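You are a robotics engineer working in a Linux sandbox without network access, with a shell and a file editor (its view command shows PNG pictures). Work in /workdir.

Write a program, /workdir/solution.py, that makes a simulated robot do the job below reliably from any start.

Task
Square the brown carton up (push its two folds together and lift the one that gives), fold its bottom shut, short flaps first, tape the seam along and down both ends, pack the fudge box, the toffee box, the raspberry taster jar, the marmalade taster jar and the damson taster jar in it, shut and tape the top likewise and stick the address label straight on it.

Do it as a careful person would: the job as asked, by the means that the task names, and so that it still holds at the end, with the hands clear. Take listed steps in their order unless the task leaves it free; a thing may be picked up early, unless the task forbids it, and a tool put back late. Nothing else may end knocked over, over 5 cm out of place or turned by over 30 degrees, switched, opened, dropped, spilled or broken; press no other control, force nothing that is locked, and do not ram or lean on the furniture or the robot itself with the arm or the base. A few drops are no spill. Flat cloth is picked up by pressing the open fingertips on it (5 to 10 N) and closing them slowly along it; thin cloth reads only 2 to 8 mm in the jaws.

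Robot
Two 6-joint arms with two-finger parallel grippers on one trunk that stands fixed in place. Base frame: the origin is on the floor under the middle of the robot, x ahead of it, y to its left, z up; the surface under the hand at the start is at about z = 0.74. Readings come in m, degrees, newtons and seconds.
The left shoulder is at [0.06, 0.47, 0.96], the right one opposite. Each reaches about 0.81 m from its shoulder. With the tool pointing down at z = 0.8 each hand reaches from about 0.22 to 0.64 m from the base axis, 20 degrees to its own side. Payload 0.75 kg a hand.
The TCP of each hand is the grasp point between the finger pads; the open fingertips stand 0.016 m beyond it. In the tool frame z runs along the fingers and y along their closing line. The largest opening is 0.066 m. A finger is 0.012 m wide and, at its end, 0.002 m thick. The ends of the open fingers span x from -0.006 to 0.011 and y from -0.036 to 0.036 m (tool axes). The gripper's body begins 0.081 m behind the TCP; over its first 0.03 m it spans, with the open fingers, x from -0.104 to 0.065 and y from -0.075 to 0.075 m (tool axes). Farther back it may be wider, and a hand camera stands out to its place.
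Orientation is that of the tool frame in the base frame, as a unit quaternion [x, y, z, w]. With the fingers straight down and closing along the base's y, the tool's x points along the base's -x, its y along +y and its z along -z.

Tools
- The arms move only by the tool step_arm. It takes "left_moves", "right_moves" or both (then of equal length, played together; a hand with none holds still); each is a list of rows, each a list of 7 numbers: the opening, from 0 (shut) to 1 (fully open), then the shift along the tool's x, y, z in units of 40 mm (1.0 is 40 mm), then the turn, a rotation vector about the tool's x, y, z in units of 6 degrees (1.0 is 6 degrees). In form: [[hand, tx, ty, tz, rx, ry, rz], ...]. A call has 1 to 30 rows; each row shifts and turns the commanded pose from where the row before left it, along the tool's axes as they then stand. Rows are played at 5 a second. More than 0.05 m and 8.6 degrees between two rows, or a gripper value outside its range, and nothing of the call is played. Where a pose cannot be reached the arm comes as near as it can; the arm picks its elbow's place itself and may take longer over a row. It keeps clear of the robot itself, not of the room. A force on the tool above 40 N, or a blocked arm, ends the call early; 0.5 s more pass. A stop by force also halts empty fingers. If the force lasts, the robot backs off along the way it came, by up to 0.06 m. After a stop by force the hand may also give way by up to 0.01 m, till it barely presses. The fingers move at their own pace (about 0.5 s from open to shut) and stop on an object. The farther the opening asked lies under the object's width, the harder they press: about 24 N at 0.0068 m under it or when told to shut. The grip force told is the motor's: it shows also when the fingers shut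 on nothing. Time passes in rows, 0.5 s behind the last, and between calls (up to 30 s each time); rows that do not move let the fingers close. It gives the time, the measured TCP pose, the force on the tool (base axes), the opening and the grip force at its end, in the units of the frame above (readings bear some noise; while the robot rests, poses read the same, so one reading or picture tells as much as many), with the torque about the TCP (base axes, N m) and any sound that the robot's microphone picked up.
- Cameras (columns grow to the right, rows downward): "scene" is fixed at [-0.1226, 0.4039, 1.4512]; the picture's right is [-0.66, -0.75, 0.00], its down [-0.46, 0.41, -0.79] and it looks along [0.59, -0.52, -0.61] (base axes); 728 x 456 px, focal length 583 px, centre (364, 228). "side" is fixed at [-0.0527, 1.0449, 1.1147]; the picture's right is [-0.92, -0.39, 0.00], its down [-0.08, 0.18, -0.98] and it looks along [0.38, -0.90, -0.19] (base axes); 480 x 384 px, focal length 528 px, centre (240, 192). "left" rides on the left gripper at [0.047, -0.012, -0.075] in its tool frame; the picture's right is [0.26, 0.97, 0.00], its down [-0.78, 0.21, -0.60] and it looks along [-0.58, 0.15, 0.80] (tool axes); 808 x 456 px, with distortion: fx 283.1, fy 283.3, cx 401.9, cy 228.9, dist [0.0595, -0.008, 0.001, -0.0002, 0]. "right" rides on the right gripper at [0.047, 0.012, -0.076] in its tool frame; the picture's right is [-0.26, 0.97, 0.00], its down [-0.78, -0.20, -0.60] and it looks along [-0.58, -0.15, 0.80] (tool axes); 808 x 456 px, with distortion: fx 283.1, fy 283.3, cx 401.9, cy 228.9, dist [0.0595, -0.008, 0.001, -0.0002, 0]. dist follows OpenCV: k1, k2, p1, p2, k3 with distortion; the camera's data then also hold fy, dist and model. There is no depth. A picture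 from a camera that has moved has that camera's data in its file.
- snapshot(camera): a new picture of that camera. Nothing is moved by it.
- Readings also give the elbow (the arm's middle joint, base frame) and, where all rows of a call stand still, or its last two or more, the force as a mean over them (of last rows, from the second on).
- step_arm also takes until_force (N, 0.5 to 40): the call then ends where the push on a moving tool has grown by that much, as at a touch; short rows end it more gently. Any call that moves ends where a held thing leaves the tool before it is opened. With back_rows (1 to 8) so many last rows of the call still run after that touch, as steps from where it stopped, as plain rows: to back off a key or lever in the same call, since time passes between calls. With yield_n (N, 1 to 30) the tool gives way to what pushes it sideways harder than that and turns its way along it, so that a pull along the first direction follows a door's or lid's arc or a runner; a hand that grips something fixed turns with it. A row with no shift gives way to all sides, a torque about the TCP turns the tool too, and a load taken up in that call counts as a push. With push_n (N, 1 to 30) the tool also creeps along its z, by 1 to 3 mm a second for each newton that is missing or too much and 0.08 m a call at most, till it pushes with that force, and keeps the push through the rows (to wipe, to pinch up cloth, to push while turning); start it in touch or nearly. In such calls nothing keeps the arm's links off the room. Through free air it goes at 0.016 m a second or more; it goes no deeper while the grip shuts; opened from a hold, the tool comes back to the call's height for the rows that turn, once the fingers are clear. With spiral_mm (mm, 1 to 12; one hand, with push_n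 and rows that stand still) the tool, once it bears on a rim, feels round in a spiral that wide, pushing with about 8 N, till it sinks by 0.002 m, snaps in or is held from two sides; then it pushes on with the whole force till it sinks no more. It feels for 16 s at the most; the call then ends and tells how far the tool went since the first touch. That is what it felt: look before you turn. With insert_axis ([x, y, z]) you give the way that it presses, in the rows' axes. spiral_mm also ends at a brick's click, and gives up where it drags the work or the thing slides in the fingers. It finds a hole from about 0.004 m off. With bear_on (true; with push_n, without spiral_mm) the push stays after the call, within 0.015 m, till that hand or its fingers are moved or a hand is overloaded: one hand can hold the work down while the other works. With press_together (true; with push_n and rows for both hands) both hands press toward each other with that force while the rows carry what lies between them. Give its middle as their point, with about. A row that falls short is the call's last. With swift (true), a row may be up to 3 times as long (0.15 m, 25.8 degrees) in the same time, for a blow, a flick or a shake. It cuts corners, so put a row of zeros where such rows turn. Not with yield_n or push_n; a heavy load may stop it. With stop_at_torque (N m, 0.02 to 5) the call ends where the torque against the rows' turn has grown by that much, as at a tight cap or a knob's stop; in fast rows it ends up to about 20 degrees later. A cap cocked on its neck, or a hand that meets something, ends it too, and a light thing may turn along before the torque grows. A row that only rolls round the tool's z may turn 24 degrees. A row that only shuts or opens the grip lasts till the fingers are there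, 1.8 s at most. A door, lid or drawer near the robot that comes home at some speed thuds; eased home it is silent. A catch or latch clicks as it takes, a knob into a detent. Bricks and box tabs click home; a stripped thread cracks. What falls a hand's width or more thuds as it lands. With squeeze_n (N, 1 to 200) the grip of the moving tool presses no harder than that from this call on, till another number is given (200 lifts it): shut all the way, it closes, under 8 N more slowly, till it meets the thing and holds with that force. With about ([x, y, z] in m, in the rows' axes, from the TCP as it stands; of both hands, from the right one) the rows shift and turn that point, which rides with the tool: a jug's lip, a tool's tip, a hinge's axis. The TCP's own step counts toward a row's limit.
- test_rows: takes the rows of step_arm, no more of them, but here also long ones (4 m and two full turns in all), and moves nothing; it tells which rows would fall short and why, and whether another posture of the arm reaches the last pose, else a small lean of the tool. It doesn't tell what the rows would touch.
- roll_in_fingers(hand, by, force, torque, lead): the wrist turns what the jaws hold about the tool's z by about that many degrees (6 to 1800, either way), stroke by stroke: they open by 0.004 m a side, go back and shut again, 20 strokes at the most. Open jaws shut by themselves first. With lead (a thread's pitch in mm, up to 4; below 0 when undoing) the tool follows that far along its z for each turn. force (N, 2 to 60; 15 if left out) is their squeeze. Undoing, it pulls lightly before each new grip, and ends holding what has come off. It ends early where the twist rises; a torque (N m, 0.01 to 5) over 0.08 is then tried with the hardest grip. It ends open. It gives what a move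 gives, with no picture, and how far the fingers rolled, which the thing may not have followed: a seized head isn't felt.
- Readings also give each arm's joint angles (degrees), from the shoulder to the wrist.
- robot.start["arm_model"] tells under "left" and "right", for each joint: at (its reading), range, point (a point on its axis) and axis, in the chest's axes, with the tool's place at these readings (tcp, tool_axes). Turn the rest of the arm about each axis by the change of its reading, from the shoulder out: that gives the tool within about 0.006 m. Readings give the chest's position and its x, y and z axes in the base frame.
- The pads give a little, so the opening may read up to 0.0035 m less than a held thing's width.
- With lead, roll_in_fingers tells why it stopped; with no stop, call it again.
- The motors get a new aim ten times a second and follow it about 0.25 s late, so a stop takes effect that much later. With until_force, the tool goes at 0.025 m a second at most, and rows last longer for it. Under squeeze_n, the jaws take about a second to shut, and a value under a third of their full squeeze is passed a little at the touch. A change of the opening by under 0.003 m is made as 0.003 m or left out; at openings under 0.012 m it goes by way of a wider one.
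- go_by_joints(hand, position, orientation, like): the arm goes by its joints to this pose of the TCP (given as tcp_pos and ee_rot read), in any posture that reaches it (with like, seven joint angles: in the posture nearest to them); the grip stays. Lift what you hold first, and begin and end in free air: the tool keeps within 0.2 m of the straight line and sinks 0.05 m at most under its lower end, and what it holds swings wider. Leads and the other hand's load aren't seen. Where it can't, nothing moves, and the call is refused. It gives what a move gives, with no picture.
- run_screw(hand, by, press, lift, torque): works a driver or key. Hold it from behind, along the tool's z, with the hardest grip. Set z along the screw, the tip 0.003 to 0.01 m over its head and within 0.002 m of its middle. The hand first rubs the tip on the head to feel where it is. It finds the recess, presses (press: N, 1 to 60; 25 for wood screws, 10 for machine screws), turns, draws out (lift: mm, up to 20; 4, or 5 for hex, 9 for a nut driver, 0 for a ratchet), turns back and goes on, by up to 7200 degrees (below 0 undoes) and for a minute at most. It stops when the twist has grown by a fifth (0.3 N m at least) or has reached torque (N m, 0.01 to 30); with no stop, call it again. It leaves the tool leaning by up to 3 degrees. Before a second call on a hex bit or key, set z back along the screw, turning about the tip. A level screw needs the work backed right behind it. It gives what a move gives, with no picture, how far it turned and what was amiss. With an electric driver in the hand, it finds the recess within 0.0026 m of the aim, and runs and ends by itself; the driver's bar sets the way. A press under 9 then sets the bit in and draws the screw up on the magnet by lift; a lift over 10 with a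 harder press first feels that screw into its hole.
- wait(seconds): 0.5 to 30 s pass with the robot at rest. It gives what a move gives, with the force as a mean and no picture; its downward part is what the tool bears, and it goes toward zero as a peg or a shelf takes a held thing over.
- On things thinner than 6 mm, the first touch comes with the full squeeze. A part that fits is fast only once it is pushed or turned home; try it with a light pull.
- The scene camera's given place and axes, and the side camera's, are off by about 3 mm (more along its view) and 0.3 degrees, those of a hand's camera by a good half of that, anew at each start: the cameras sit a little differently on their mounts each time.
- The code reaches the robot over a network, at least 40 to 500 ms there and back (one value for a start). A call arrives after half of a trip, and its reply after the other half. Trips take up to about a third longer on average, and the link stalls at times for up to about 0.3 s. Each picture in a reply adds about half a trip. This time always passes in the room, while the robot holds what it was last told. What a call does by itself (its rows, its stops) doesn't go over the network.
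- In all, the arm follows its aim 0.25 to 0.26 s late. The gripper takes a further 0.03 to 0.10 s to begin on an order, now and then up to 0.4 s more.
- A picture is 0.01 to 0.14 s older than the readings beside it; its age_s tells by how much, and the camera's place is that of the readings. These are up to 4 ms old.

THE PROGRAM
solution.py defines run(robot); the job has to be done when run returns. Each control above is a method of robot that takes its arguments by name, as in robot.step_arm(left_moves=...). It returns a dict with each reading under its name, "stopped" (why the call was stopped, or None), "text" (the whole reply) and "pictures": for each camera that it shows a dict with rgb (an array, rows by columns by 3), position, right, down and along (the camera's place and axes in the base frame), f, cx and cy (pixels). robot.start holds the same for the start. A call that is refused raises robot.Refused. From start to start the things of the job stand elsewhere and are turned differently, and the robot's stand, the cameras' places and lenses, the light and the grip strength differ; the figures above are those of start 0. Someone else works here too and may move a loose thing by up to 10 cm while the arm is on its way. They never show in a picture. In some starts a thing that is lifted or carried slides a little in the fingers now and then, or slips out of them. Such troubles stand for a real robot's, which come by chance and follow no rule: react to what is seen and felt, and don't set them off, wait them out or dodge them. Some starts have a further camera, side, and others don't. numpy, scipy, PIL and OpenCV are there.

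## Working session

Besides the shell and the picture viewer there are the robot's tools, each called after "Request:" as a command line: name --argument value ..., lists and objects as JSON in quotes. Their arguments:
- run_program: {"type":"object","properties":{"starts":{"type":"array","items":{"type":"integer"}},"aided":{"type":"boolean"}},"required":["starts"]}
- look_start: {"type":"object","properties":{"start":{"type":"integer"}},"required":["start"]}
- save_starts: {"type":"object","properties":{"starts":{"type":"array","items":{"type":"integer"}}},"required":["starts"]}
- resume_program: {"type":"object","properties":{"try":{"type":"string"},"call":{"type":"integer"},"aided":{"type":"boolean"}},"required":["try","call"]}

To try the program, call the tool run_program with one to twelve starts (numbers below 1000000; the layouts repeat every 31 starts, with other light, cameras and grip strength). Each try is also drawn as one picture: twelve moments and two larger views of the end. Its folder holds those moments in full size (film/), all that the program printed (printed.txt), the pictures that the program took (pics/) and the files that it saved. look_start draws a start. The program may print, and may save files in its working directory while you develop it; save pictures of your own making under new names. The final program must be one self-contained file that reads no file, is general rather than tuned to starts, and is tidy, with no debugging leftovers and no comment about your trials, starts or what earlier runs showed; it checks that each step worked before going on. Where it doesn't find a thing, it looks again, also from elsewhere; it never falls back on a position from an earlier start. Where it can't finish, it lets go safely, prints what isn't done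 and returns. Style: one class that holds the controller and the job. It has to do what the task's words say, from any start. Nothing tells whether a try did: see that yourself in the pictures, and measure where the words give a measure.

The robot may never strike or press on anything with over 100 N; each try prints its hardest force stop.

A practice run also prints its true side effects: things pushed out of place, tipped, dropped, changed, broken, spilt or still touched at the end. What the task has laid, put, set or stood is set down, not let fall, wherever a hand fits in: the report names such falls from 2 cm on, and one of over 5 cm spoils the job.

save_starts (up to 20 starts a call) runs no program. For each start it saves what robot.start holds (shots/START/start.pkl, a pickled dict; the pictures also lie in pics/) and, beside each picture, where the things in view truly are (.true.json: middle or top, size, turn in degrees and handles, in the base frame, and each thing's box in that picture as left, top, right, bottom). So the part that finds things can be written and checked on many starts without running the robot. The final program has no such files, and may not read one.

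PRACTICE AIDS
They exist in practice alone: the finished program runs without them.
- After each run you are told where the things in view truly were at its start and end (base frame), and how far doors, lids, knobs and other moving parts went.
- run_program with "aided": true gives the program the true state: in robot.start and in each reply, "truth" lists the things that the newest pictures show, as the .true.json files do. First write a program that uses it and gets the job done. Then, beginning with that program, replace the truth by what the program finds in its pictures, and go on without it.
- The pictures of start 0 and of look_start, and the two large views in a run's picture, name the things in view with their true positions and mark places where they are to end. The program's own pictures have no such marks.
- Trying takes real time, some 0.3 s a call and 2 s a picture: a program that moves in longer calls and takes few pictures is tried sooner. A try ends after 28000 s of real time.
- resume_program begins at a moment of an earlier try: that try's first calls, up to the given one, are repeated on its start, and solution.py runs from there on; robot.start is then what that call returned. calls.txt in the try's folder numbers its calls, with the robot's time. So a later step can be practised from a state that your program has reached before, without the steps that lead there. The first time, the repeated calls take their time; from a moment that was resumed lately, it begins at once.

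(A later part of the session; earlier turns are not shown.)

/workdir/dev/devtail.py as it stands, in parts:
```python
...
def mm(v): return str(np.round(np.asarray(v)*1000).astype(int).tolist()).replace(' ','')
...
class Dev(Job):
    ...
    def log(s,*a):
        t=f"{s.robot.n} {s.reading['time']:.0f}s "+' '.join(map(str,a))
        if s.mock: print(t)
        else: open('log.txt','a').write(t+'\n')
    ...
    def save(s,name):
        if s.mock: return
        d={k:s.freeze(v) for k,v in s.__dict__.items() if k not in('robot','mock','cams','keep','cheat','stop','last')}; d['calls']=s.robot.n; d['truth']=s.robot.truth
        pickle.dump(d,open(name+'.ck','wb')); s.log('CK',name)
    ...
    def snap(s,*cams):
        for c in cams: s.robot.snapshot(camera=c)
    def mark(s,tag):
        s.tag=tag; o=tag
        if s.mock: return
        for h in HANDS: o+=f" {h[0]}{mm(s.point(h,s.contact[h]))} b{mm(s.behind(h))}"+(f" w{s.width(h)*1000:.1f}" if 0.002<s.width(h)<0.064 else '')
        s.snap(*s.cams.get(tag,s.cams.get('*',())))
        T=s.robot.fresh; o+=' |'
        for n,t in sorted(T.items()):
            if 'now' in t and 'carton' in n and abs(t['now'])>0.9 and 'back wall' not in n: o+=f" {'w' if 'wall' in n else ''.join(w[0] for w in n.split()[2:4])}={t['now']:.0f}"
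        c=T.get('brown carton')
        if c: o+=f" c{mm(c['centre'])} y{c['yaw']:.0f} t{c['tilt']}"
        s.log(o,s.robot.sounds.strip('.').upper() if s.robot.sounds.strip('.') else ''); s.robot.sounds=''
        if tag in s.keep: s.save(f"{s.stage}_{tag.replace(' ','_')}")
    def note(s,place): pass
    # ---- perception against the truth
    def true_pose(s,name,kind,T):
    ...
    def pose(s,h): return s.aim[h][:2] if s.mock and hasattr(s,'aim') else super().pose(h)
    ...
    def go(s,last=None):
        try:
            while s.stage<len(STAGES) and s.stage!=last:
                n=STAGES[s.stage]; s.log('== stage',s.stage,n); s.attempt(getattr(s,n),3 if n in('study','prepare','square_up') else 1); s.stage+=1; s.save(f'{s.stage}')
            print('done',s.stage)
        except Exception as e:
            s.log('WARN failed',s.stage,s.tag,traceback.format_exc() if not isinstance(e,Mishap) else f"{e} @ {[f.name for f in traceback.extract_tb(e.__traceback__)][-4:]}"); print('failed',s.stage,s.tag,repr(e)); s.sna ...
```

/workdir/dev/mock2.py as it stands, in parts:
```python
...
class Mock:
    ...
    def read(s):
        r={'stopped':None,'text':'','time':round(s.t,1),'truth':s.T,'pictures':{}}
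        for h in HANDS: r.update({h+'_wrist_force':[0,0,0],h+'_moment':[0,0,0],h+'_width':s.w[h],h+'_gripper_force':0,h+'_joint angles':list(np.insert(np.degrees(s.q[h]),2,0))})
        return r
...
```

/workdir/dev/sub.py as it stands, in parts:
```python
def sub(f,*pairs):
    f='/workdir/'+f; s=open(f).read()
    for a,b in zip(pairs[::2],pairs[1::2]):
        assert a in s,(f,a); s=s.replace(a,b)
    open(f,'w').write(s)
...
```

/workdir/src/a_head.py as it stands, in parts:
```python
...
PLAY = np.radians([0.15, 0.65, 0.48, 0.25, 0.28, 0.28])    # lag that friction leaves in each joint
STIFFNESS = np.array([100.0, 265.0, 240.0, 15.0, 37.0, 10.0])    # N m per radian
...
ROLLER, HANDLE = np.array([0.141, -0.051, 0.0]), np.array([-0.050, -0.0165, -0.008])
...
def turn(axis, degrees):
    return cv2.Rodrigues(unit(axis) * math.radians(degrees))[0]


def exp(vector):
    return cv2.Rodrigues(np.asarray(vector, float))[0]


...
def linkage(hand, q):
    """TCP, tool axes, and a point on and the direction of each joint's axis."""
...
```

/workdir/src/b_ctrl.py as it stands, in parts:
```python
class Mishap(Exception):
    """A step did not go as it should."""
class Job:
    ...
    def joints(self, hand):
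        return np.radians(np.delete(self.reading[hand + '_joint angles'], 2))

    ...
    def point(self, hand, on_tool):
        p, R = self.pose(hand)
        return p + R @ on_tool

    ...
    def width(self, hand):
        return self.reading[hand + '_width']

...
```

View /workdir/pics/a.png

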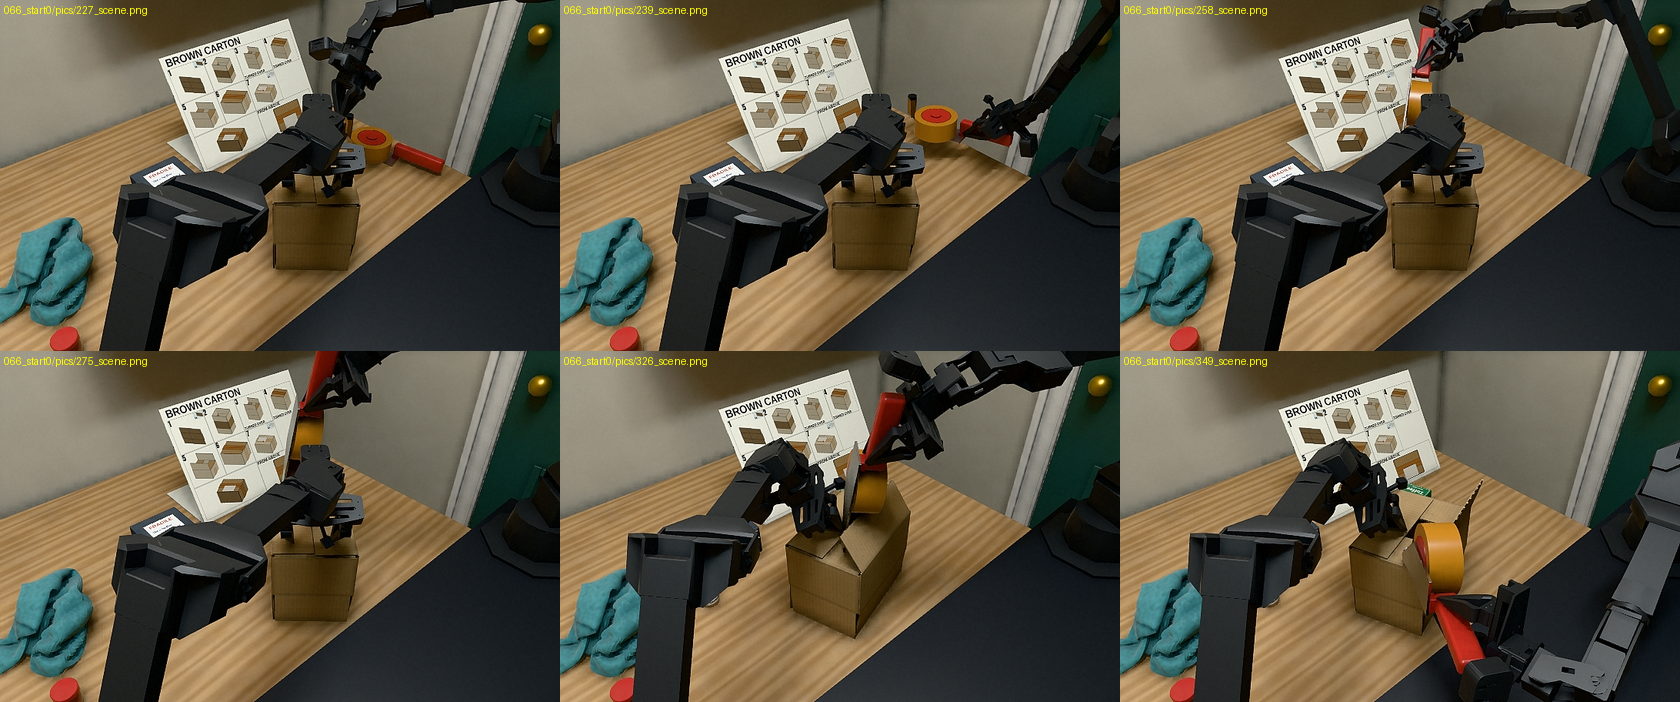

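```bash
cd /workdir; ls runs/ | tail -22 | tr '\n' ' '; ls runs/059_start0 runs/047_start0| head -40; grep -n "def hold_gun" -A75 runs/059_start0/solution.py | cut -c1-190
```

```text
052_start0 053_start0 054_start0 055_start0 056_start0 057_start0 058_start0 059_start0 060_start0 061_start0 062_start0 062_start12 062_start15 063_start0 063_start12 063_start20 063_start6 064_start0 065_start0 065_start24 066_start0 066_start24 runs/047_start0:
calls.txt
film
film.png
gun_back.ck
jlog.pkl
pics
printed.txt
solution.py
top.ck

runs/059_start0:
calls.txt
film
film.png
gun_back.ck
jlog.pkl
pics
printed.txt
solution.py
top.ck
526:    def hold_gun(self, twist=0.0):
527-        """Notes how the gun lies in the right hand; it twists about the edge of the fingertips."""
528-        seat = frame([sin(GUN_TILT + 4), 0, -cos(GUN_TILT + 4)], x=X).T
529-        points = (np.vstack([ROLLER, GUN]) - HANDLE) @ seat.T
530-        points = (points - Z * TIP / 2) @ turn(X, twist).T + Z * TIP / 2
531-        self.gun_axes, self.contact['right'], self.load['right'] = turn(X, twist) @ seat, points[0], points[1:]
532-
533-    def over_gun(self, up, grip):
534-        """The hand above the gun's place. It tilts as it rises, or its wrist would come straight."""
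535-        home = self.gun_home
536-        return Aim(home.p + Z * up, turn(np.cross(Z, home.p - shoulder('right')), -up * 130) @ home.R, grip)
537-
538-    def take_gun(self, centre, yaw):
539-        grasps = [Aim(centre + turn(Z, yaw) @ HANDLE, turn(Z, yaw + askew) @ frame([sin(GUN_TILT), 0, -cos(GUN_TILT)], x=X), 0.9)
540-                  for askew in (0, -3, 3, -6, -9, 6)]
541-        self.gun_home = grasp = max(grasps, key=lambda a: min(6, leeway(inverse('right', a.p, a.R))))
542-        self.travel(right=self.over_gun(0.07, 0.9))
543-        self.move(0.08, right=grasp)
544-        self.settle('right')
545-        self.grip('right', 0)
546-        self.blocks.pop('gun', None)
547-        self.hold_gun()
548-        self.gun_width = self.width('right')
549-        self.move(0.08, right=self.over_gun(0.08, 0.0))
550-        self.mark('gun taken')
551-
552-    def gun_aim(self, along, up, lean):
553-        """The roller's middle over the seam; a positive lean points the nose along it."""
554-        R = turn(Z, self.yaw) @ turn(X, lean) @ np.column_stack([-Z, -Y, -X]) @ self.gun_axes.T
555-        return Aim(self.on_carton(along, 0, up) - R @ self.contact['right'], R, 0.0)
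556-
557-    def heard(self):
558-        return self.reading['text'].partition('heard:')[2].partition('\n')[0]
559-
560-    def dab(self, places, normal, force, sense):
561-        """Presses the roller on place after place (along, up, lean); rolled under load, the gun would slip.
562-
563-        It still twists a little, the way that `sense` tells, and prises the jaws apart by as much."""
564-        press, sunk = force * (normal - Z * 0.3 * (1 + normal[2])), 0.0
565-        for place in places:
566-            for _ in range(3):
567-                aim = shifted(self.gun_aim(*place), normal * sunk, push=press / 12)
568-                self.move(0.05, hold=2, right=[aim, aim, aim._replace(push=press)])
569-                self.note(place)
570-                meant = aim.p + aim.R @ self.contact['right']
571-                self.hold_gun(sense * 6.5 * max(0.0, (self.width('right') - self.gun_width) * 1000 - 0.1) ** 0.72)
572-                astray = self.point('right', self.contact['right']) - meant
573-                sunk = np.clip(sunk + astray @ normal, -0.015, 0.01)
574-                self.move(right=aim)
575-                if abs(astray @ normal) < 0.004 and abs(astray[2]) < 0.009:
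576-                    break
577-        self.move(0.05, right=shifted(self.aim['right'], -normal * 0.006, push=(0, 0, 0)))
578-
579-    def note(self, *a):
580-        pass
581-
582-    def tape_seam(self):
583-        end, along = LENGTH / 2 + 0.014, self.way(1, 0, 0)
584-        self.travel(right=self.gun_aim(-end - 0.04, -0.045, 56))
585-        self.move(0.05, right=self.gun_aim(-end - 0.01, -0.05, 56))
586-        self.settle('right')
587-        self.dab([(-end, up, 57) for up in np.linspace(-0.05, -0.006, 5)], along, 6, 1)
588-        self.mark('first end')
589-        self.move(0.05, right=[self.gun_aim(*place) for place in (
590-            (-end - 0.004, 0.018, 40), (-0.1, 0.022, 15), (-0.099, 0.02, -10))])
591-        self.settle('right')
592-        self.dab([(a, 0.011, -10) for a in np.linspace(-0.099, -0.055, 5)], -Z, 9, 1)
593-        self.mark('begun')
594-        left, beside = self.aim['left']._replace(push=(0, 0, 0)), self.push_aim('far', 90, 0.02, 0.03, self.tool(32, 10, 0), 0.0)
595-        self.move(left=[left, shifted(left, self.way(0.03, 0, 0.04)), shifted(left, self.way(0.03, 0.08, 0.04)),
596-                        shifted(beside, Z * 0.04), beside, beside._replace(push=-Z * 10)])
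597-        self.dab([(a, 0.011, -10) for a in np.linspace(-0.043, 0.097, 13)], -Z, 9, 1)
598-        self.mark('top')
599-        self.move(0.05, right=[self.gun_aim(*place) for place in (
600-            (0.11, 0.02, -25), (end + 0.01, 0.014, -48), (end + 0.008, -0.004, -68))])
601-        self.settle('right')
```

```bash
cd /workdir; head -c 2500 runs/059_start0/printed.txt; echo; grep -n "heard" -r /tmp/src_old/* dev/*.py | cut -c1-200 | head; cat src/e_carton.py | sed -n '/def way/,/def push_aim/p' | head -60
```

```text
-119,-50 roller[-5,-121,-60] lean 55 axis[-1  0] F[ 1.5  6.2 -1.9] e[7,0,6] w21.8.....RIP.
-119,-39 roller[-10,-121,-52] lean 55 axis[-2  0] F[ 1.3  6.8 -1.6] e[11,-1,9] w21.8.SNAP,RIP,SNAP,RIP.
-119,-28 roller[-12,-121,-41] lean 55 axis[-2  0] F[ 1.3  6.9 -1.9] e[11,-1,9] w21.8.SNAP,RIP.
-119,-28 roller[-11,-121,-43] lean 54 axis[-2  0] F[ 1.4  7.1 -1.9] e[11,0,10] w22.2..
-119,-28 roller[-5,-121,-30] lean 56 axis[-2 -2] F[ 1.2  5.4 -1.5] e[7,0,0] w22.2.RIP.
-119,-17 roller[-7,-121,-22] lean 56 axis[-2 -2] F[ 1.   5.4 -1.3] e[8,0,5] w22.2..
-119,-6 roller[-4,-121,-14] lean 56 axis[-1 -1] F[ 0.9  4.8 -1.2] e[8,0,6] w22.2.RIP.
first end l[319,-56,849] b[4,0,-1] F[-2,1,26] r[468,-167,838] b[1,1,-1] F[-13,0,0] w22.2
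-99,11 roller[2,-96,14] lean -9 axis[-4 -1] F[  4.   -0.1 -16.1] e[1,1,-1] w21.8......RIP.
-88,11 roller[-1,-88,14] lean -10 axis[ 0 -1] F[  3.3  -0.6 -11.1] e[7,-2,1] w21.8..
-77,11 roller[-2,-76,14] lean -10 axis[-2 -1] F[  2.7  -0.5 -10.8] e[6,-2,0] w21.8.RIP.
-66,11 roller[-1,-65,14] lean -10 axis[-2 -1] F[ 2.2 -0.4 -9.9] e[6,-2,0] w21.8.RIP.
-55,11 roller[-2,-54,13] lean -10 axis[-2 -1] F[  2.9  -0.4 -10.6] e[6,-1,0] w21.8..
begun l[319,-56,850] b[4,0,-2] F[-1,1,26] r[414,-122,864] b[0,-1,-4] F[1,0,-9] w21.8
-43,11 roller[-2,-41,14] lean -10 axis[-2 -1] F[  2.7  -0.4 -11.3] e[6,-2,0] w21.8....RIP.
-31,11 roller[-3,-31,14] lean -10 axis[-2 -1] F[  2.8  -0.5 -11.2] e[7,-2,0] w21.8.RIP.
-20,11 roller[-4,-19,13] lean -10 axis[ 0 -1] F[  2.7  -0.5 -11.2] e[8,-2,-1] w21.8..
-8,11 roller[-4,-4,14] lean -9 axis[ 2 -1] F[  2.7  -0.5 -10.3] e[9,-4,1] w21.8.RIP.
4,11 roller[-4,7,13] lean -10 axis[ 1 -1] F[  3.5  -0.6 -12.1] e[8,-4,0] w21.8.RIP.
15,11 roller[-3,19,14] lean -9 axis[ 0 -1] F[ 1.8 -0.3 -9.5] e[6,-3,0] w21.8..
27,11 roller[-2,30,14] lean -9 axis[-1 -1] F[  2.7  -0.4 -10.5] e[5,-3,0] w21.8.RIP.
39,11 roller[-1,42,14] lean -9 axis[ 2 -1] F[  2.8  -0.4 -10.2] e[5,-4,0] w21.8.RIP.
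50,11 roller[0,55,14] lean -9 axis[ 1 -1] F[ 1.4 -0.3 -8.3] e[3,-4,0] w21.8.RIP.
62,11 roller[0,65,14] lean -9 axis[-1 -1] F[ 1.4 -0.3 -9.3] e[2,-3,-1] w21.8..
74,11 roller[-6,76,14] lean -9 axis[-1  0] F[ 1.8 -0.1 -6.6] e[6,-3,1] w21.8.RIP.
85,11 roller[-6,89,14] lean -9 axis[0 0] F[ 1.9 -0.1 -6.5] e[7,-4,1] w21.8..
97,11 roller[-4,101,14] lean -9 axis[-1  0] F[ 2.4 -0.3 -8.4] e[5,-5,-1] w21.8.RIP.
top l[384,-25,846] b[-2,-1,3] F[0,-3,16] r[291,-29,856] b[4,-1,2] F[1,4,-11] w21.8
CK top call 536 t 931.8
119,-4 roller[-2,120,-12] lean -68 axis[-2  0] F[ 1.1 -5.8 -1.9] 
/tmp/src_old/g_tape.py:35:    def heard(self):
/tmp/src_old/g_tape.py:36:        return self.reading['text'].partition('heard:')[2].partition('\n')[0]
dev/devtail.py:17:                s.fresh={}; s.sounds+=r['text'].partition('heard:')[2].partition('\n')[0].replace(' ','')+'.'
dev/devtail.py:18:                ex=[l for l in r['text'].split('\n') if l and not l.startswith(('time','left_','right_','chest','left joints','right joints','heard: rip','heard: snap','stops so far'
dev/tape.py:25:        a=gun_aim(j,along,up,lean); j.move(speed,right=a._replace(push=n*f+j.drag)); j.heard=j.reading['text'].partition('heard:')[2].split('\n')[0].strip().upper()
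dev/tape.py:28:        if log: print(f'{along*1000:.0f},{up*1000:.0f} e{mm(Q.T@e)} d{mm(Q.T@j.drag/1000)} {j.heard}',end='; ')
    def way(self, along, across, up):
        return turn(Z, self.yaw) @ [across, along, up]
```

```bash
cd /workdir; sed -n '/def gun_state/,/^def run/p' runs/059_start0/solution.py | cut -c1-260 | head -60; sed -n '/^def run/,$p' runs/059_start0/solution.py | cut -c1-200; grep -n "first end\|begun\|gun taken\|^top\|last end" runs/047_start0/printed.txt runs/058_start0/printed.txt | cut -c1-220;  head -12 runs/047_start0/printed.txt | cut -c1-150
```

```text
    def gun_state(s,tag='',look='right'):
        if s.mock: return
        if look: s.snap(look)
        t=s.robot.fresh.get('red tape gun')
        if not t: return print(tag,'gun not seen')
        p,R=s.pose('right'); G=R@s.gun_axes; c=np.array(t['centre']); v=G.T@(np.array(t['handles'][0])-c)
        print(f"{tag} GUN pivot {math.degrees(math.atan2(v[2],-v[0])):.0f} twist {math.degrees(math.atan2(-v[1],-v[0]))-10:.0f} centre {mm(G.T@(c-p)+HANDLE)} w{s.width('right')*1000:.1f} t{s.reading['time']}")
    def gun_true(s,cam='scene'):
        from scipy.optimize import least_squares
        s.snap(cam); t=s.robot.fresh.get('red tape gun'); p,R=s.pose('right'); G0=R@s.gun_axes
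        if s.mock or not t: return s.point('right',s.contact['right']),G0
        c=np.array(t['centre']); hv=np.array(t['handles'][0])-c
        def res(w):
            G=G0@exp(w); return np.r_[(G@[-0.0937,-0.0165,0]-hv)/0.0005,((math.degrees(math.atan2(G[1,0],G[0,0]))-t['yaw']+180)%360-180)/0.4*math.hypot(G[0,0],G[1,0]),(math.degrees(math.acos(G[2,2]))-t['tilt'])/0.4,w*3]
        G=G0@exp(least_squares(res,np.zeros(3)).x); return c+G@ROLLER,G
    def force(s,h,at):
        q=s.joints(h); _,_,pts,ax=linkage(h,q+s.offset[h]); Jv=np.cross(ax,at-pts); tau=(s.command[h]-q-s.trim[h])*STIFFNESS; w=1/(PLAY*STIFFNESS+0.03)
        return np.linalg.lstsq(Jv*w[:,None],tau*w,rcond=None)[0]
    def gun_report(s,tag,cam='scene'):
        snd=s.robot.sounds.upper().replace(' ',''); s.robot.sounds=''; r,G=s.gun_true(cam); Q=turn(Z,s.yaw); A=Q.T@G
        print(f"{tag} roller{mm(Q.T@(r-s.rim))} lean {math.degrees(math.atan2(A[1,0],-A[2,0])):.0f} axis{np.round(np.degrees(A[1:,2])).astype(int)} F{np.round(Q.T@s.force('right',r),1)} e{mm(Q.T@s.behind('right'))} w{s.width('right')*1000:.1f}{snd}")
        return r,G
    def seat(s,r):
        p,R=s.pose('right'); s.contact['right']=R.T@(r-p)
def view_aim(j,h,target,dist,look):
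    look=unit(look); cam=np.array([0.047,-0.012*SIDE[h],-0.075]); al=np.array([-0.58,0.15*SIDE[h],0.80]); best=None
    for roll in range(0,360,15):
        R=turn(look,roll)@frame(look,x=X)@frame(al,x=X).T; a=Aim(target-look*dist-R@cam,R,1.0); q=inverse(h,a.p,a.R); v=leeway(q)
        if v>0: v=min(v,j.clearance(h,q)*1000)
        if best is None or v>best[0]: best=(v,a)
    return best[1]
def run(robot):
def run(robot):
    j=Dev(robot,ck='058_start0/gun_taken'); j.keep=('top','gun back'); j.look={t:() for t in ('first end','begun','top','last end','gun down')}
    j.rim=np.array([0.3705,-0.0895,0.843]); j.yaw=52
    j.tape_seam(); j.return_gun(); print(j.robot.sounds.replace('.',''))
    j.travel(left=Aim(np.array([0.4,0.3,1.0]),frame(-Z,x=-X),1.0)); j.mark('gun back')
    j.travel(right=view_aim(j,'right',j.on_carton(-0.108,0,-0.03),0.2,j.way(1,0,-1.3))); j.snap('right')
runs/047_start0/printed.txt:6:first end l[316,-60,923] b[1,-2,-2] F[1,1,25] r[456,-181,915] b[0,3,-4] F[-17,1,-4] w21.8
runs/047_start0/printed.txt:7:-99 e[2,1,0] w21.8 RIP; -88 e[6,0,-1] w21.8; -77 e[8,-1,1] w21.8 RIP; -66 e[6,-1,0] w21.8 RIP; -55 e[9,0,0] w21.8; begun l[316,-60,923] b[1,-2,-2] F[0,0,25] r[399,-134,937] b[1,1,-3] F[-1,-2
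runs/047_start0/printed.txt:15:last end l[378,-29,920] b[-6,-5,3] F[-1,-1,18] r[263,-15,870] b[-3,-1,-3] F[4,-15,-2] w24.1
runs/058_start0/printed.txt:14:gun taken l[319,-56,850] b[4,0,-2] F[-3,5,25] r[580,-473,861] b[4,-1,10] F[7,-1,-15] w21.8
-119,-50 roller[-7,-125,-59] lean 55 axis[-1  0] F[ 1.5  7.3 -2.4] e[6,2,6] w21.8
-119,-39 roller[-9,-124,-45] lean 56 axis[-2  0] F[ 1.1  6.5 -2. ] e[8,0,4] w21.8 RIP
-119,-28 roller[-9,-124,-34] lean 56 axis[-2  0] F[ 1.   6.6 -1.9] e[7,1,4] w21.8 RIP
-119,-17 roller[-10,-125,-26] lean 55 axis[-2  0] F[ 1.4  6.2 -2. ] e[9,0,4] w21.8
-119,-6 roller[-7,-125,-12] lean 55 axis[-2  0] F[ 1.3  6.  -2.1] e[7,0,2] w21.8 RIP
first end l[316,-60,923] b[1,-2,-2] F[1,1,25] r[456,-181,915] b[0,3,-4] F[-17,1,-4] w21.8
-99 e[2,1,0] w21.8 RIP; -88 e[6,0,-1] w21.8; -77 e[8,-1,1] w21.8 RIP; -66 e[6,-1,0] w21.8 RIP; -55 e[9,0,0] w21.8; begun l[316,-60,923] b[1,-2,-2] F[0
-43 e[7,-1,0] w21.8 RIP; -31 e[9,-1,0] w21.8 RIP; -20 e[8,-1,0] w21.8; -8 e[8,-2,0] w21.8; 4 e[4,-1,0] w21.8 RIP; 15 e[3,-1,1] w21.8; 27 e[4,-2,0] w21
CK top call 198 t 355.4
119,-4 roller[-8,120,-14] lean -66 axis[ 2 -1] F[ 1.1 -6.  -2.1] e[4,3,4] w22.2 RIP
119,-15 roller[-6,119,-19] lean -65 axis[ 3 -4] F[ 1.1 -6.6 -2.4] e[6,3,-1] w22.9
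119,-26 roller[-7,121,-34] lean -63 axis[ 4 -6] F[ 1.2 -6.6 -2.2] e[7,2,2] w23.3 RIP
```

```bash
cd /workdir; cat src/e_carton.py
```

```text
    # ---------------------------------------------------------------- squaring the carton up

    def choose_workplace(self):
        """The carton is squared up and turned as far to the left as it takes to keep the right hand off the gun."""
        def room(left):
            self.turning = PACKING + [0, left]
            self.squaring = self.turning - [0, WIDTH / 2]
            poses = self.fold_aims(2, apart=0.014, flat=(self.squaring, 0)), self.clamp_aims(np.r_[self.turning, TUBE_GRIP], 0, 90, apart=0.03)
            return min(0.6, self.ease('right', [pose['right'] for pose in poses], self.blocks['tape gun']))
        room(max(np.arange(0, 0.135, 0.01), key=room))
        self.workplace = slab((0, 0.51), (-1, self.turning[1] + 0.37), (TABLE, 1))

    def clear_workplace(self):
        """Takes the goods off the place where the carton is worked on, and off its way there."""
        place, yaw = self.places['carton']
        way = [moved(BULK['carton'][0], place + (self.squaring - place) * t, yaw * (1 - t)) for t in np.linspace(0.3, 1, 4)]
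        self.keep_out = [self.workplace, *way]
        self.arrange(self.in_the_way)
        self.check(not any(map(self.in_the_way, GOODS)), 'there is no room to work on the carton')

    def press_aims(self, t, height, force=0.0, grip=0.0):
        """A fingertip of each hand on the flat carton, so far along its way to where it is squared up."""
        place, yaw = self.places['carton']
        middle, along = np.r_[place + (self.squaring - place) * t, TABLE + height], turn(Z, yaw * (1 - t)) @ Y
        return {h: self.finger_aim(h, middle + along * spread, 0, -Z * force, grip) for h, spread in zip(HANDS, self.spread)}

    def choose_spread(self):
        """Sets the fingertips on the flat carton as far apart as the things round it allow."""
        def ease(spread):
            self.spread = spread
            poses = [self.press_aims(t, 0.008) for t in (0, 0.5, 1)] + [self.press_aims(t, 0.1, grip=1.0) for t in (0, 1)]
            return min(0.6, *(self.ease(h, [pose[h] for pose in poses], self.obstacles('table', 'carton')) for h in HANDS))
        self.spread = max(((0.13, -0.13), (0.15, -0.1), (0.11, -0.15), (0.16, -0.07)), key=ease)

    def slide_flat(self):
        for _ in range(5):
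            self.clear_workplace()
            self.choose_spread()
            self.travel(**self.press_aims(0, 0.1, grip=1.0))
            if self.locate('carton', *HANDS, from_here=True) > 0.015:
                continue
            place, yaw = self.places['carton']
            if np.linalg.norm(place - self.squaring) > 0.012 or abs(yaw) > 3:
                self.move(**self.press_aims(0, 0.03))
                self.sweep(0.08, [self.press_aims(0, 0.008), self.press_aims(0, 0.008, 7)], hold=1)
                self.sweep(0.08, [self.press_aims(t, 0.008, 7) for t in (0.33, 0.67, 1)], hold=1)
                self.sweep(0.15, [self.press_aims(1, 0.008), self.press_aims(1, 0.03), self.press_aims(1, 0.1, grip=1.0)])
                self.record('carton', self.squaring, 0)
                self.locate('carton', *HANDS, from_here=True)
                place, yaw = self.places['carton']
            if np.linalg.norm(place - self.squaring) < 0.015 and abs(yaw) < 4:
                return
        raise Mishap('the flat carton does not come to its place')

    def fold_aims(self, opened, force=0.0, apart=0.0, up=0.0, flat=None):
        """One edge of each hand's shut fingertips on a fold of the carton, which is opened by so many degrees.

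        The right fold rises until its wall stands; from there on, the left one does."""
        right, left = min(opened, 84), max(0, opened - 84)
        folds = {'left': LENGTH * np.array([0, cos(left), sin(left)]), 'right': WIDTH * np.array([0, -cos(right), sin(right)])}
        tools = {'left': (frame([0, -sin(45), -cos(45)], x=-X), [0.003, -0.002, TIP]),
                 'right': (frame([0, sin(38), -cos(38)], x=-Y), [-0.004, 0, TIP])}
        place, yaw = flat or self.places['carton']
        R, line, aims = turn(Z, yaw), unit(folds['left'] - folds['right']), {}
        for h, (axes, edge) in tools.items():
            point = folds[h] + [0, (WIDTH - LENGTH) / 2 + SIDE[h] * apart, TABLE + BOARD + up + self.level[h]] - axes @ edge
            aims[h] = Aim(np.r_[place, 0] + R @ point, R @ axes, 0.0, -SIDE[h] * force * R @ line)
        return aims

    def bend(self, first, last, force):
        self.sweep(0.07, [self.fold_aims(angle, force(angle)) for angle in np.linspace(first, last, 2 + int(abs(last - first) / 5))])

    def open_flat(self):
        """Pushes the folds together, lifts the one that gives, and bends the creases well past square."""
        def force(angle):
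            return np.interp(angle, [2, 15, 50, 90], [17, 15, 10, 7])
        self.level = dict.fromkeys(HANDS, 0.0)
        self.travel(**self.fold_aims(2, apart=0.014, up=0.04))
        self.settle(*HANDS, within=0.003)
        down = self.fold_aims(2, apart=0.014, up=-0.005)
        self.sweep(0.04, [down, {h: aim._replace(push=-Z * 3) for h, aim in down.items()}], hold=1)
        tips = np.array([[x, y, TIP] for x in (-0.004, 0.01) for y in (-0.002, 0.002)])
        self.level = {h: np.clip(min(self.point(h, tip)[2] for tip in tips) - TABLE, -0.005, 0.005) for h in HANDS}
        self.mark('touched')
        self.sweep(0.03, [self.fold_aims(2, apart=0.014), self.fold_aims(2, apart=-0.002), self.fold_aims(2, 17)], hold=1)
        self.mark('pushed')
        self.bend(2, 12, force)
        self.bend(12, 50, force)
        self.mark('half')
        if abs(np.linalg.norm(self.point('left', Z * TIP) - self.point('right', Z * TIP)) - 0.328) > 0.018:
            self.bend(50, 2, lambda angle: 8)
            self.move(0.05, **self.fold_aims(2, apart=0.02, up=0.01))
            raise Mishap('the carton did not open')
        self.bend(50, 84, force)
        self.bend(84, 132, force)
        self.move(hold=8, **self.fold_aims(132, 7))
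        self.mark('bent')
        self.bend(132, 90, lambda angle: np.interp(angle, [90, 132], [2, 6]))
        self.move(0.05, **self.fold_aims(76, apart=0.02, up=0.003))
        self.move(**self.fold_aims(76, apart=0.06, up=0.03))
        place, yaw = self.places['carton']
        self.record_tube(place + turn(Z, yaw)[:2, 1] * WIDTH * (0.5 - cos(82)), yaw, 82)
        self.mark('tube')

    def record_tube(self, place, yaw, opened):
        self.places['tube'], self.opened = (place, yaw), opened
        self.blocks['carton'] = [moved(block, place, yaw, 0.006) for block in tube_model(opened).blocks]

    def locate_tube(self):
        place, yaw = self.places['tube']
        found, views = self.find('carton', tube_model(self.opened), np.r_[place, TABLE + 0.1], yaw, 15, HANDS)
        for _ in range(2):
            self.opened = likeliest(views, tube_model, range(50, 112, 2), found)
            found = fit(views, tube_model(self.opened), (*found.place, found.yaw), (0.008, 0.025, 3), 0.005)
        self.record_tube(found.place, found.yaw, self.opened)

    def stand_up(self):
        """Clamps the tube by its short walls, which squares it, and stands it on its top flaps."""
        self.locate_tube()
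        place, yaw = self.places['tube']
        middle = np.r_[place + turn(Z, yaw)[:2, 1] * WIDTH / 2 * cos(self.opened), TUBE_GRIP]
        aloft, slant = np.r_[self.turning, 0.925], 0.04 * abs(cos(self.opened))
        down = np.r_[self.turning, UPSIDE_DOWN - DEPTH / 2] + X * (TUBE_GRIP - TABLE - WIDTH / 2 - BOARD)
        self.travel(**self.clamp_aims(middle + Z * 0.02, yaw, 90, apart=0.03 + slant))
        self.sweep(0.05, [self.clamp_aims(middle, yaw, 90, apart=0.02 + slant), self.clamp_aims(middle, yaw, 90)])
        self.move(hold=1, **self.clamp_aims(middle, yaw, 90, force=10))
        self.check_clamp()
        self.mark('tube clamped')
        self.sweep(0.08, [self.clamp_aims(aloft, 0, pitch, force=10) for pitch in (90, 120, 150, 180)])
        self.check_clamp()
        self.move(0.08, **self.clamp_aims(down + Z * 0.015, 0, 180, force=10))
        self.move(0.04, hold=1, **self.clamp_aims(down, 0, 180, force=10))
        self.sweep(0.05, [self.clamp_aims(down, 0, 180), self.clamp_aims(down, 0, 180, apart=0.04)])
        self.record_carton(np.r_[self.turning, UPSIDE_DOWN], 0, **dict.fromkeys(FLAPS, 0))
        self.mark('stood')

    def check_clamp(self):
        span = np.linalg.norm(self.point('left', Z * TIP) - self.point('right', Z * TIP))
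        self.check(abs(span - LENGTH - 2 * BOARD) < 0.016, 'the carton is not between the hands')

    def clamp_aims(self, centre, yaw, pitch, leans=(0, 0), apart=0.0, force=0.0):
        """Open fingertips on both short walls; at pitch 0 they are level and the hand cameras face down."""
        aims, along = {}, turn(Z, yaw) @ Y
        for h, lean in zip(HANDS, leans):
            s = SIDE[h]
            R = turn(Z, yaw) @ turn(Y, pitch) @ turn(X, s * lean) @ frame(-s * Y, x=-Z)
            tips = centre + s * along * (LENGTH / 2 + BOARD + apart + 0.007 * abs(sin(lean)))
            aims[h] = Aim(tips - R @ [0.003, 0, TIP], R, 1.0, -s * along * force)
        return aims

    def on_carton(self, along, across, up):
        """A point given from the middle of the carton's rim: along the seam, across it and up."""
        return self.rim + turn(Z, self.yaw) @ [across, along, up]

    def tool(self, tilt_across, tilt_along, heading):
        """Tool axes in the carton's frame: pointing down, turned by the heading, then leant toward +x and +y."""
        lean = np.radians([-tilt_along, tilt_across, 0])
        return turn(Z, self.yaw) @ exp(lean) @ turn(Z, heading) @ frame(-Z, x=-X)

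    def on_flap(self, flap, angle, radius, aside=0.0):
        """A point on the outer face of a flap that is folded in by the angle, and the face's normal."""
        out, half, sunk = FLAPS[flap]
        along, normal = Z * cos(angle) - out * sin(angle), out * cos(angle) + Z * sin(angle)
        point = out * half - Z * sunk + along * radius + normal * BOARD + np.abs(np.cross(Z, out)) * aside
        return self.rim + turn(Z, self.yaw) @ point, turn(Z, self.yaw) @ normal

    def push_aim(self, flap, angle, radius, aside, R, grip, force=0.0):
        """The foremost corner of the fingertips on a flap, with their middle at that radius."""
        point, normal = self.on_flap(flap, angle, radius, aside)
        corners = np.array([[x, y * (grip * SPAN / 2 + 0.002), 0] for x in (-0.007, 0.007) for y in (-1, 1)]) @ R.T
        return Aim(point - R @ [0.003, 0, TIP] - normal * (corners @ normal).min(), R, grip, -force * normal)

    def pull_aim(self, flap, angle, radius, aside, R, force=0.0):
        """Open fingers astride a flap, the tip of the outer one on it."""
        point, normal = self.on_flap(flap, angle, radius, aside)
        outer = np.sign(R[:, 1] @ turn(Z, self.yaw) @ FLAPS[flap][0])
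        return Aim(point - R @ [0.003, outer * SPAN / 2, TIP], R, 1.0, -force * normal)

    def pinch_aim(self, flap, angle, radius, aside, R, grip, push=(0, 0, 0)):
        """Fingers on both faces of a flap and turned with it; R is for the upright flap."""
        point, normal = self.on_flap(flap, angle, radius, aside)
        R = turn(np.cross(turn(Z, self.yaw) @ FLAPS[flap][0], Z), angle) @ R
        return Aim(point - normal * BOARD / 2 - R @ [0.003, 0, TIP], R, grip, push)

    def sweep(self, speed, poses, **more):
        """Both hands through a list of aims for the two."""
        return self.move(speed, **{h: [pose[h] for pose in poses] for h in HANDS}, **more)

    def way(self, along, across, up):
        return turn(Z, self.yaw) @ [across, along, up]
```

```bash
cd /workdir; export OMP_NUM_THREADS=1 OPENBLAS_NUM_THREADS=1; cat dev/b.sh; cat dev/sub.py; python3 - <<'EOF'
exec(open('dev/sub.py').read())
sub('dev/devtail.py','''    def note(s,place): pass
''','''    report=False
    def note(s,place):
        if s.report and not s.mock: s.gun_report(f'{place[0]*1000:.0f},{place[1]*1000:.0f}')
    def gun_true(s,cam='scene'):
        s.snap(cam); t=s.robot.fresh.get('red tape gun'); p,R=s.pose('right'); G0=R@s.gun_axes
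        if s.mock or not t: return s.point('right',s.contact['right']),G0
        c=np.array(t['centre']); hv=np.array(t['handles'][0])-c
        def res(w):
            G=G0@exp(w); return np.r_[(G@[-0.0937,-0.0165,0]-hv)/0.0005,((math.degrees(math.atan2(G[1,0],G[0,0]))-t['yaw']+180)%360-180)/0.4*math.hypot(G[0,0],G[1,0]),(math.degrees(math.acos(G[2,2]))-t['tilt'])/0.4,w*3]
        G=G0@exp(least_squares(res,np.zeros(3)).x); return c+G@ROLLER+np.r_[s.shift,0],G
    def force(s,h,at):
        q=s.joints(h); _,_,pts,ax=linkage(h,q+s.offset[h]); Jv=np.cross(ax,at-pts); tau=(s.command[h]-q-s.trim[h])*STIFFNESS; w=1/(PLAY*STIFFNESS+0.03)
        return np.linalg.lstsq(Jv*w[:,None],tau*w,rcond=None)[0]
    def gun_report(s,tag,cam='scene'):
        snd=s.robot.sounds.upper().replace('.',''); s.robot.sounds=''; r,G=s.gun_true(cam); Q=turn(Z,s.yaw); A=Q.T@G; m=s.point('right',s.contact['right'])
        s.log(f"{tag} roller{mm(Q.T@(r-s.rim))} model{mm(Q.T@(m-r))} lean {math.degrees(math.atan2(A[1,0],-A[2,0])):.0f} axis{np.round(np.degrees(A[1:,2])).astype(int)} F{np.round(Q.T@s.force('right',r)).astype(int)} w{s.width('right')*1000:.1f}{snd}")
''', "not in('robot','mock','cams','keep','cheat','stop','last')", "not in('robot','mock','cams','keep','cheat','stop','last','report')",
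"        if tag in s.keep: s.save(f\"{s.stage}_{tag.replace(' ','_')}\")\n", "        if tag in s.keep: s.save(f\"{s.stage}_{tag.replace(' ','_')}\")\n        if tag==s.stop: raise Mishap('stop')\n")
EOF
cat > /tmp/r.py <<'EOF'
def run(robot):
    d=Dev(robot,ck='066_start0/5'); d.cams={'*':('scene',)}; d.report=True; d.keep=('gun taken',); d.stop='begun'; d.log(mm(d.rim),d.yaw,mm(d.shift)); d.go(6)
EOF
sh dev/b.sh 0 < /tmp/r.py | tail -5
```

```text
#!/bin/sh
# dev build: src + harness + stdin, then a dry run on the starts given
cd /workdir; cat src/*.py dev/devtail.py > solution.py; cat >> solution.py; [ $# -gt 0 ] && python3 dev/mock2.py "$@" 2>&1 | tail -40; true
def sub(f,*pairs):
    f='/workdir/'+f; s=open(f).read()
    for a,b in zip(pairs[::2],pairs[1::2]):
        assert a in s,(f,a); s=s.replace(a,b)
    open(f,'w').write(s)
def cut(f,a,b,new):
    f='/workdir/'+f; s=open(f).read(); i=s.index(a); j=s.index(b,i) if b else len(s); open(f,'w').write(s[:i]+new+s[j:])
0 done 6 165 s carries 0
```

Request:
resume_program --try "066_start0" --call 207 --aided true

```text
start 0: the program ran to its end; ended at 411 s after 60 calls; force stops 0; side effects: jam carton back bottom is still touched; jam carton front bottom is still touched; parcel gun is still touched; picture: runs/067_start0/film.png
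truly, at the start (base frame, m): brown carton middle [0.42, -0.065, 0.742], turned -90.0 degrees; fudge box middle [0.609, -0.219, 0.754], turned -16.0 degrees; brown carton inside top [0.375, -0.065, 0.818], turned -90.0 degrees; toffee box middle [0.613, -0.3, 0.757], turned 19.0 degrees; raspberry taster jar middle [0.332, 0.106, 0.761], turned 81.0 degrees; marmalade taster jar middle [0.483, 0.091, 0.761], turned -70.0 degrees; damson taster jar middle [0.345, 0.172, 0.761], turned -23.0 degrees; address label middle [0.63, 0.07, 0.815], turned -90.0 degrees; brown carton back bottom flap middle [0.331, -0.215, 0.751], turned to 0.0 degrees (shut 90.0, open 0.0); brown carton back wall middle [0.42, -0.215, 0.751], turned to 178.0 degrees (shut 90.0, open 0.0); brown carton left bottom flap middle [0.335, -0.035, 0.748], turned to 0.0 degrees (shut 90.0, open 0.0); brown carton back top flap middle [0.509, -0.215, 0.751], turned to 0.0 degrees (shut 90.0, open 0.0); brown carton front bottom flap middle [0.331, -0.065, 0.742], turned to 0.0 degrees (shut 90.0, open 0.0); brown carton left wall middle [0.42, -0.035, 0.748], turned to 2.0 degrees (shut 90.0, open 0.0); brown carton front top flap middle [0.509, -0.065, 0.742], turned to 0.0 degrees (shut 90.0, open 0.0); brown carton left top flap middle [0.505, -0.035, 0.748], turned to 0.0 degrees (shut 90.0, open 0.0)
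truly, at the end (base frame, m): brown carton middle [0.31, -0.157, 0.866], turned -40.0 degrees; fudge box middle [0.609, -0.219, 0.754], turned -16.0 degrees; brown carton inside top [0.36, -0.099, 0.911], turned -40.0 degrees; toffee box middle [0.613, -0.3, 0.757], turned 19.0 degrees; raspberry taster jar middle [0.429, 0.398, 0.761], turned 81.0 degrees; marmalade taster jar middle [0.55, 0.184, 0.761], turned -70.0 degrees; damson taster jar middle [0.348, 0.397, 0.761], turned 7.0 degrees; address label middle [0.63, 0.07, 0.815], turned -90.0 degrees; brown carton left bottom flap middle [0.309, -0.057, 0.913], turned to 90.0 degrees (shut 90.0, open 0.0); red tape gun middle [0.423, -0.146, 1.092], turned 6.0 degrees; brown carton left wall middle [0.281, -0.031, 0.866], turned to 87.8 degrees (shut 90.0, open 0.0); brown carton front bottom flap middle [0.335, -0.128, 0.917], turned to 90.3 degrees (shut 90.0, open 0.0); brown carton back bottom flap middle [0.389, -0.073, 0.917], turned to 90.3 degrees (shut 90.0, open 0.0); brown carton back wall middle [0.414, -0.044, 0.866], turned to 92.2 degrees (shut 90.0, open 0.0); brown carton right bottom flap middle [0.415, -0.144, 0.913], turned to 90.0 degrees (shut 90.0, open 0.0); brown carton left top flap middle [0.281, -0.031, 0.781], turned to 0.0 degrees (shut 90.0, open 0.0)
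truly, parts that move: brown carton back bottom flap turns from 90 (shut) to 0 (open) degrees: 0 at the start, -1.5 to 90.4 on the way, 90.3 at the end; brown carton back wall turns from 90 (shut) to 0 (open) degrees: 178 at the start, 45 to 178 on the way, 92.2 at the end; brown carton left bottom flap turns from 90 (shut) to 0 (open) degrees: 0 at the start, 0 to 137.1 on the way, 90 at the end; brown carton back top flap turns from 90 (shut) to 0 (open) degrees: 0 at the start, 0 to 3.2 on the way, 0 at the end; brown carton front bottom flap turns from 90 (shut) to 0 (open) degrees: 0 at the start, -1.5 to 90.4 on the way, 90.3 at the end; brown carton left wall turns from 90 (shut) to 0 (open) degrees: 2 at the start, 2 to 135 on the way, 87.8 at the end; brown carton front top flap turns from 90 (shut) to 0 (open) degrees: 0 at the start, 0 to 6.8 on the way, 5.1 at the end; brown carton left top flap turns from 90 (shut) to 0 (open) degrees: 0 at the start, 0 to 0 on the way, 0 at the end
failed 5 begun Mishap('stop')
```

```bash
cd /workdir; cut -c1-200 runs/067_start0/log.txt
```

```text
207 331s [360,-97,917] 49.184698595717855 [1,-4]
207 331s == stage 5 tape
211 338s find tape gun  moved[-2,0] q[0.35 0.99 1.02] err[-4,1] 0.3
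219 349s gun taken l[314,-58,923] b[2,-1,-1] r[568,-480,861] b[3,1,10] w21.8 | bb=90 fb=90 ft=6 lb=90 w=88 c[310,-158,866] y-40 t90 
219 349s CK 5_gun_taken
225 361s -119,-50 roller[19,-131,-63] model[-28,8,5] lean 54 axis[ 6 -5] F[ 3  8 -3] w22.2
228 364s -119,-50 roller[16,-130,-51] model[-24,4,0] lean 56 axis[ 3 -7] F[ 2  5 -2] w22.2
231 367s -119,-39 roller[18,-131,-46] model[-26,5,2] lean 56 axis[ 4 -6] F[ 1  6 -1] w22.2
234 371s -119,-28 roller[18,-131,-35] model[-26,5,2] lean 56 axis[ 4 -6] F[ 1  6 -1] w22.2
237 374s -119,-17 roller[15,-131,-24] model[-25,5,2] lean 56 axis[ 4 -6] F[ 2  6 -2] w22.2
240 378s -119,-6 roller[15,-130,-11] model[-24,5,2] lean 56 axis[ 3 -7] F[ 1  5 -2] w22.2
243 380s first end l[315,-58,923] b[2,-2,-1] r[458,-184,914] b[1,2,-3] w22.2 | bb=90 fb=90 ft=5 lb=90 w=88 c[310,-158,866] y-40 t90 
249 392s -99,11 roller[26,-99,16] model[-27,-2,-2] lean -8 axis[-1 -9] F[  6   0 -17] w21.8
252 396s -88,11 roller[21,-89,16] model[-27,3,-3] lean -9 axis[ 0 -8] F[  3  -1 -10] w21.8
255 400s -77,11 roller[19,-78,16] model[-25,3,-2] lean -9 axis[-3 -8] F[ 2  0 -9] w21.8
258 404s -66,11 roller[19,-68,16] model[-25,3,-2] lean -10 axis[-3 -8] F[  3   0 -10] w21.8
261 408s -55,11 roller[17,-54,16] model[-26,3,-2] lean -9 axis[-2 -8] F[  4  -1 -12] w21.8
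264 410s begun l[314,-57,923] b[2,-2,-1] r[399,-133,944] b[2,0,-7] w21.8 | bb=90 fb=90 ft=5 lb=90 w=88 c[310,-157,866] y-40 t90 
264 410s WARN failed 5 begun stop @ ['attempt', 'tape', 'tape_seam', 'mark']
```

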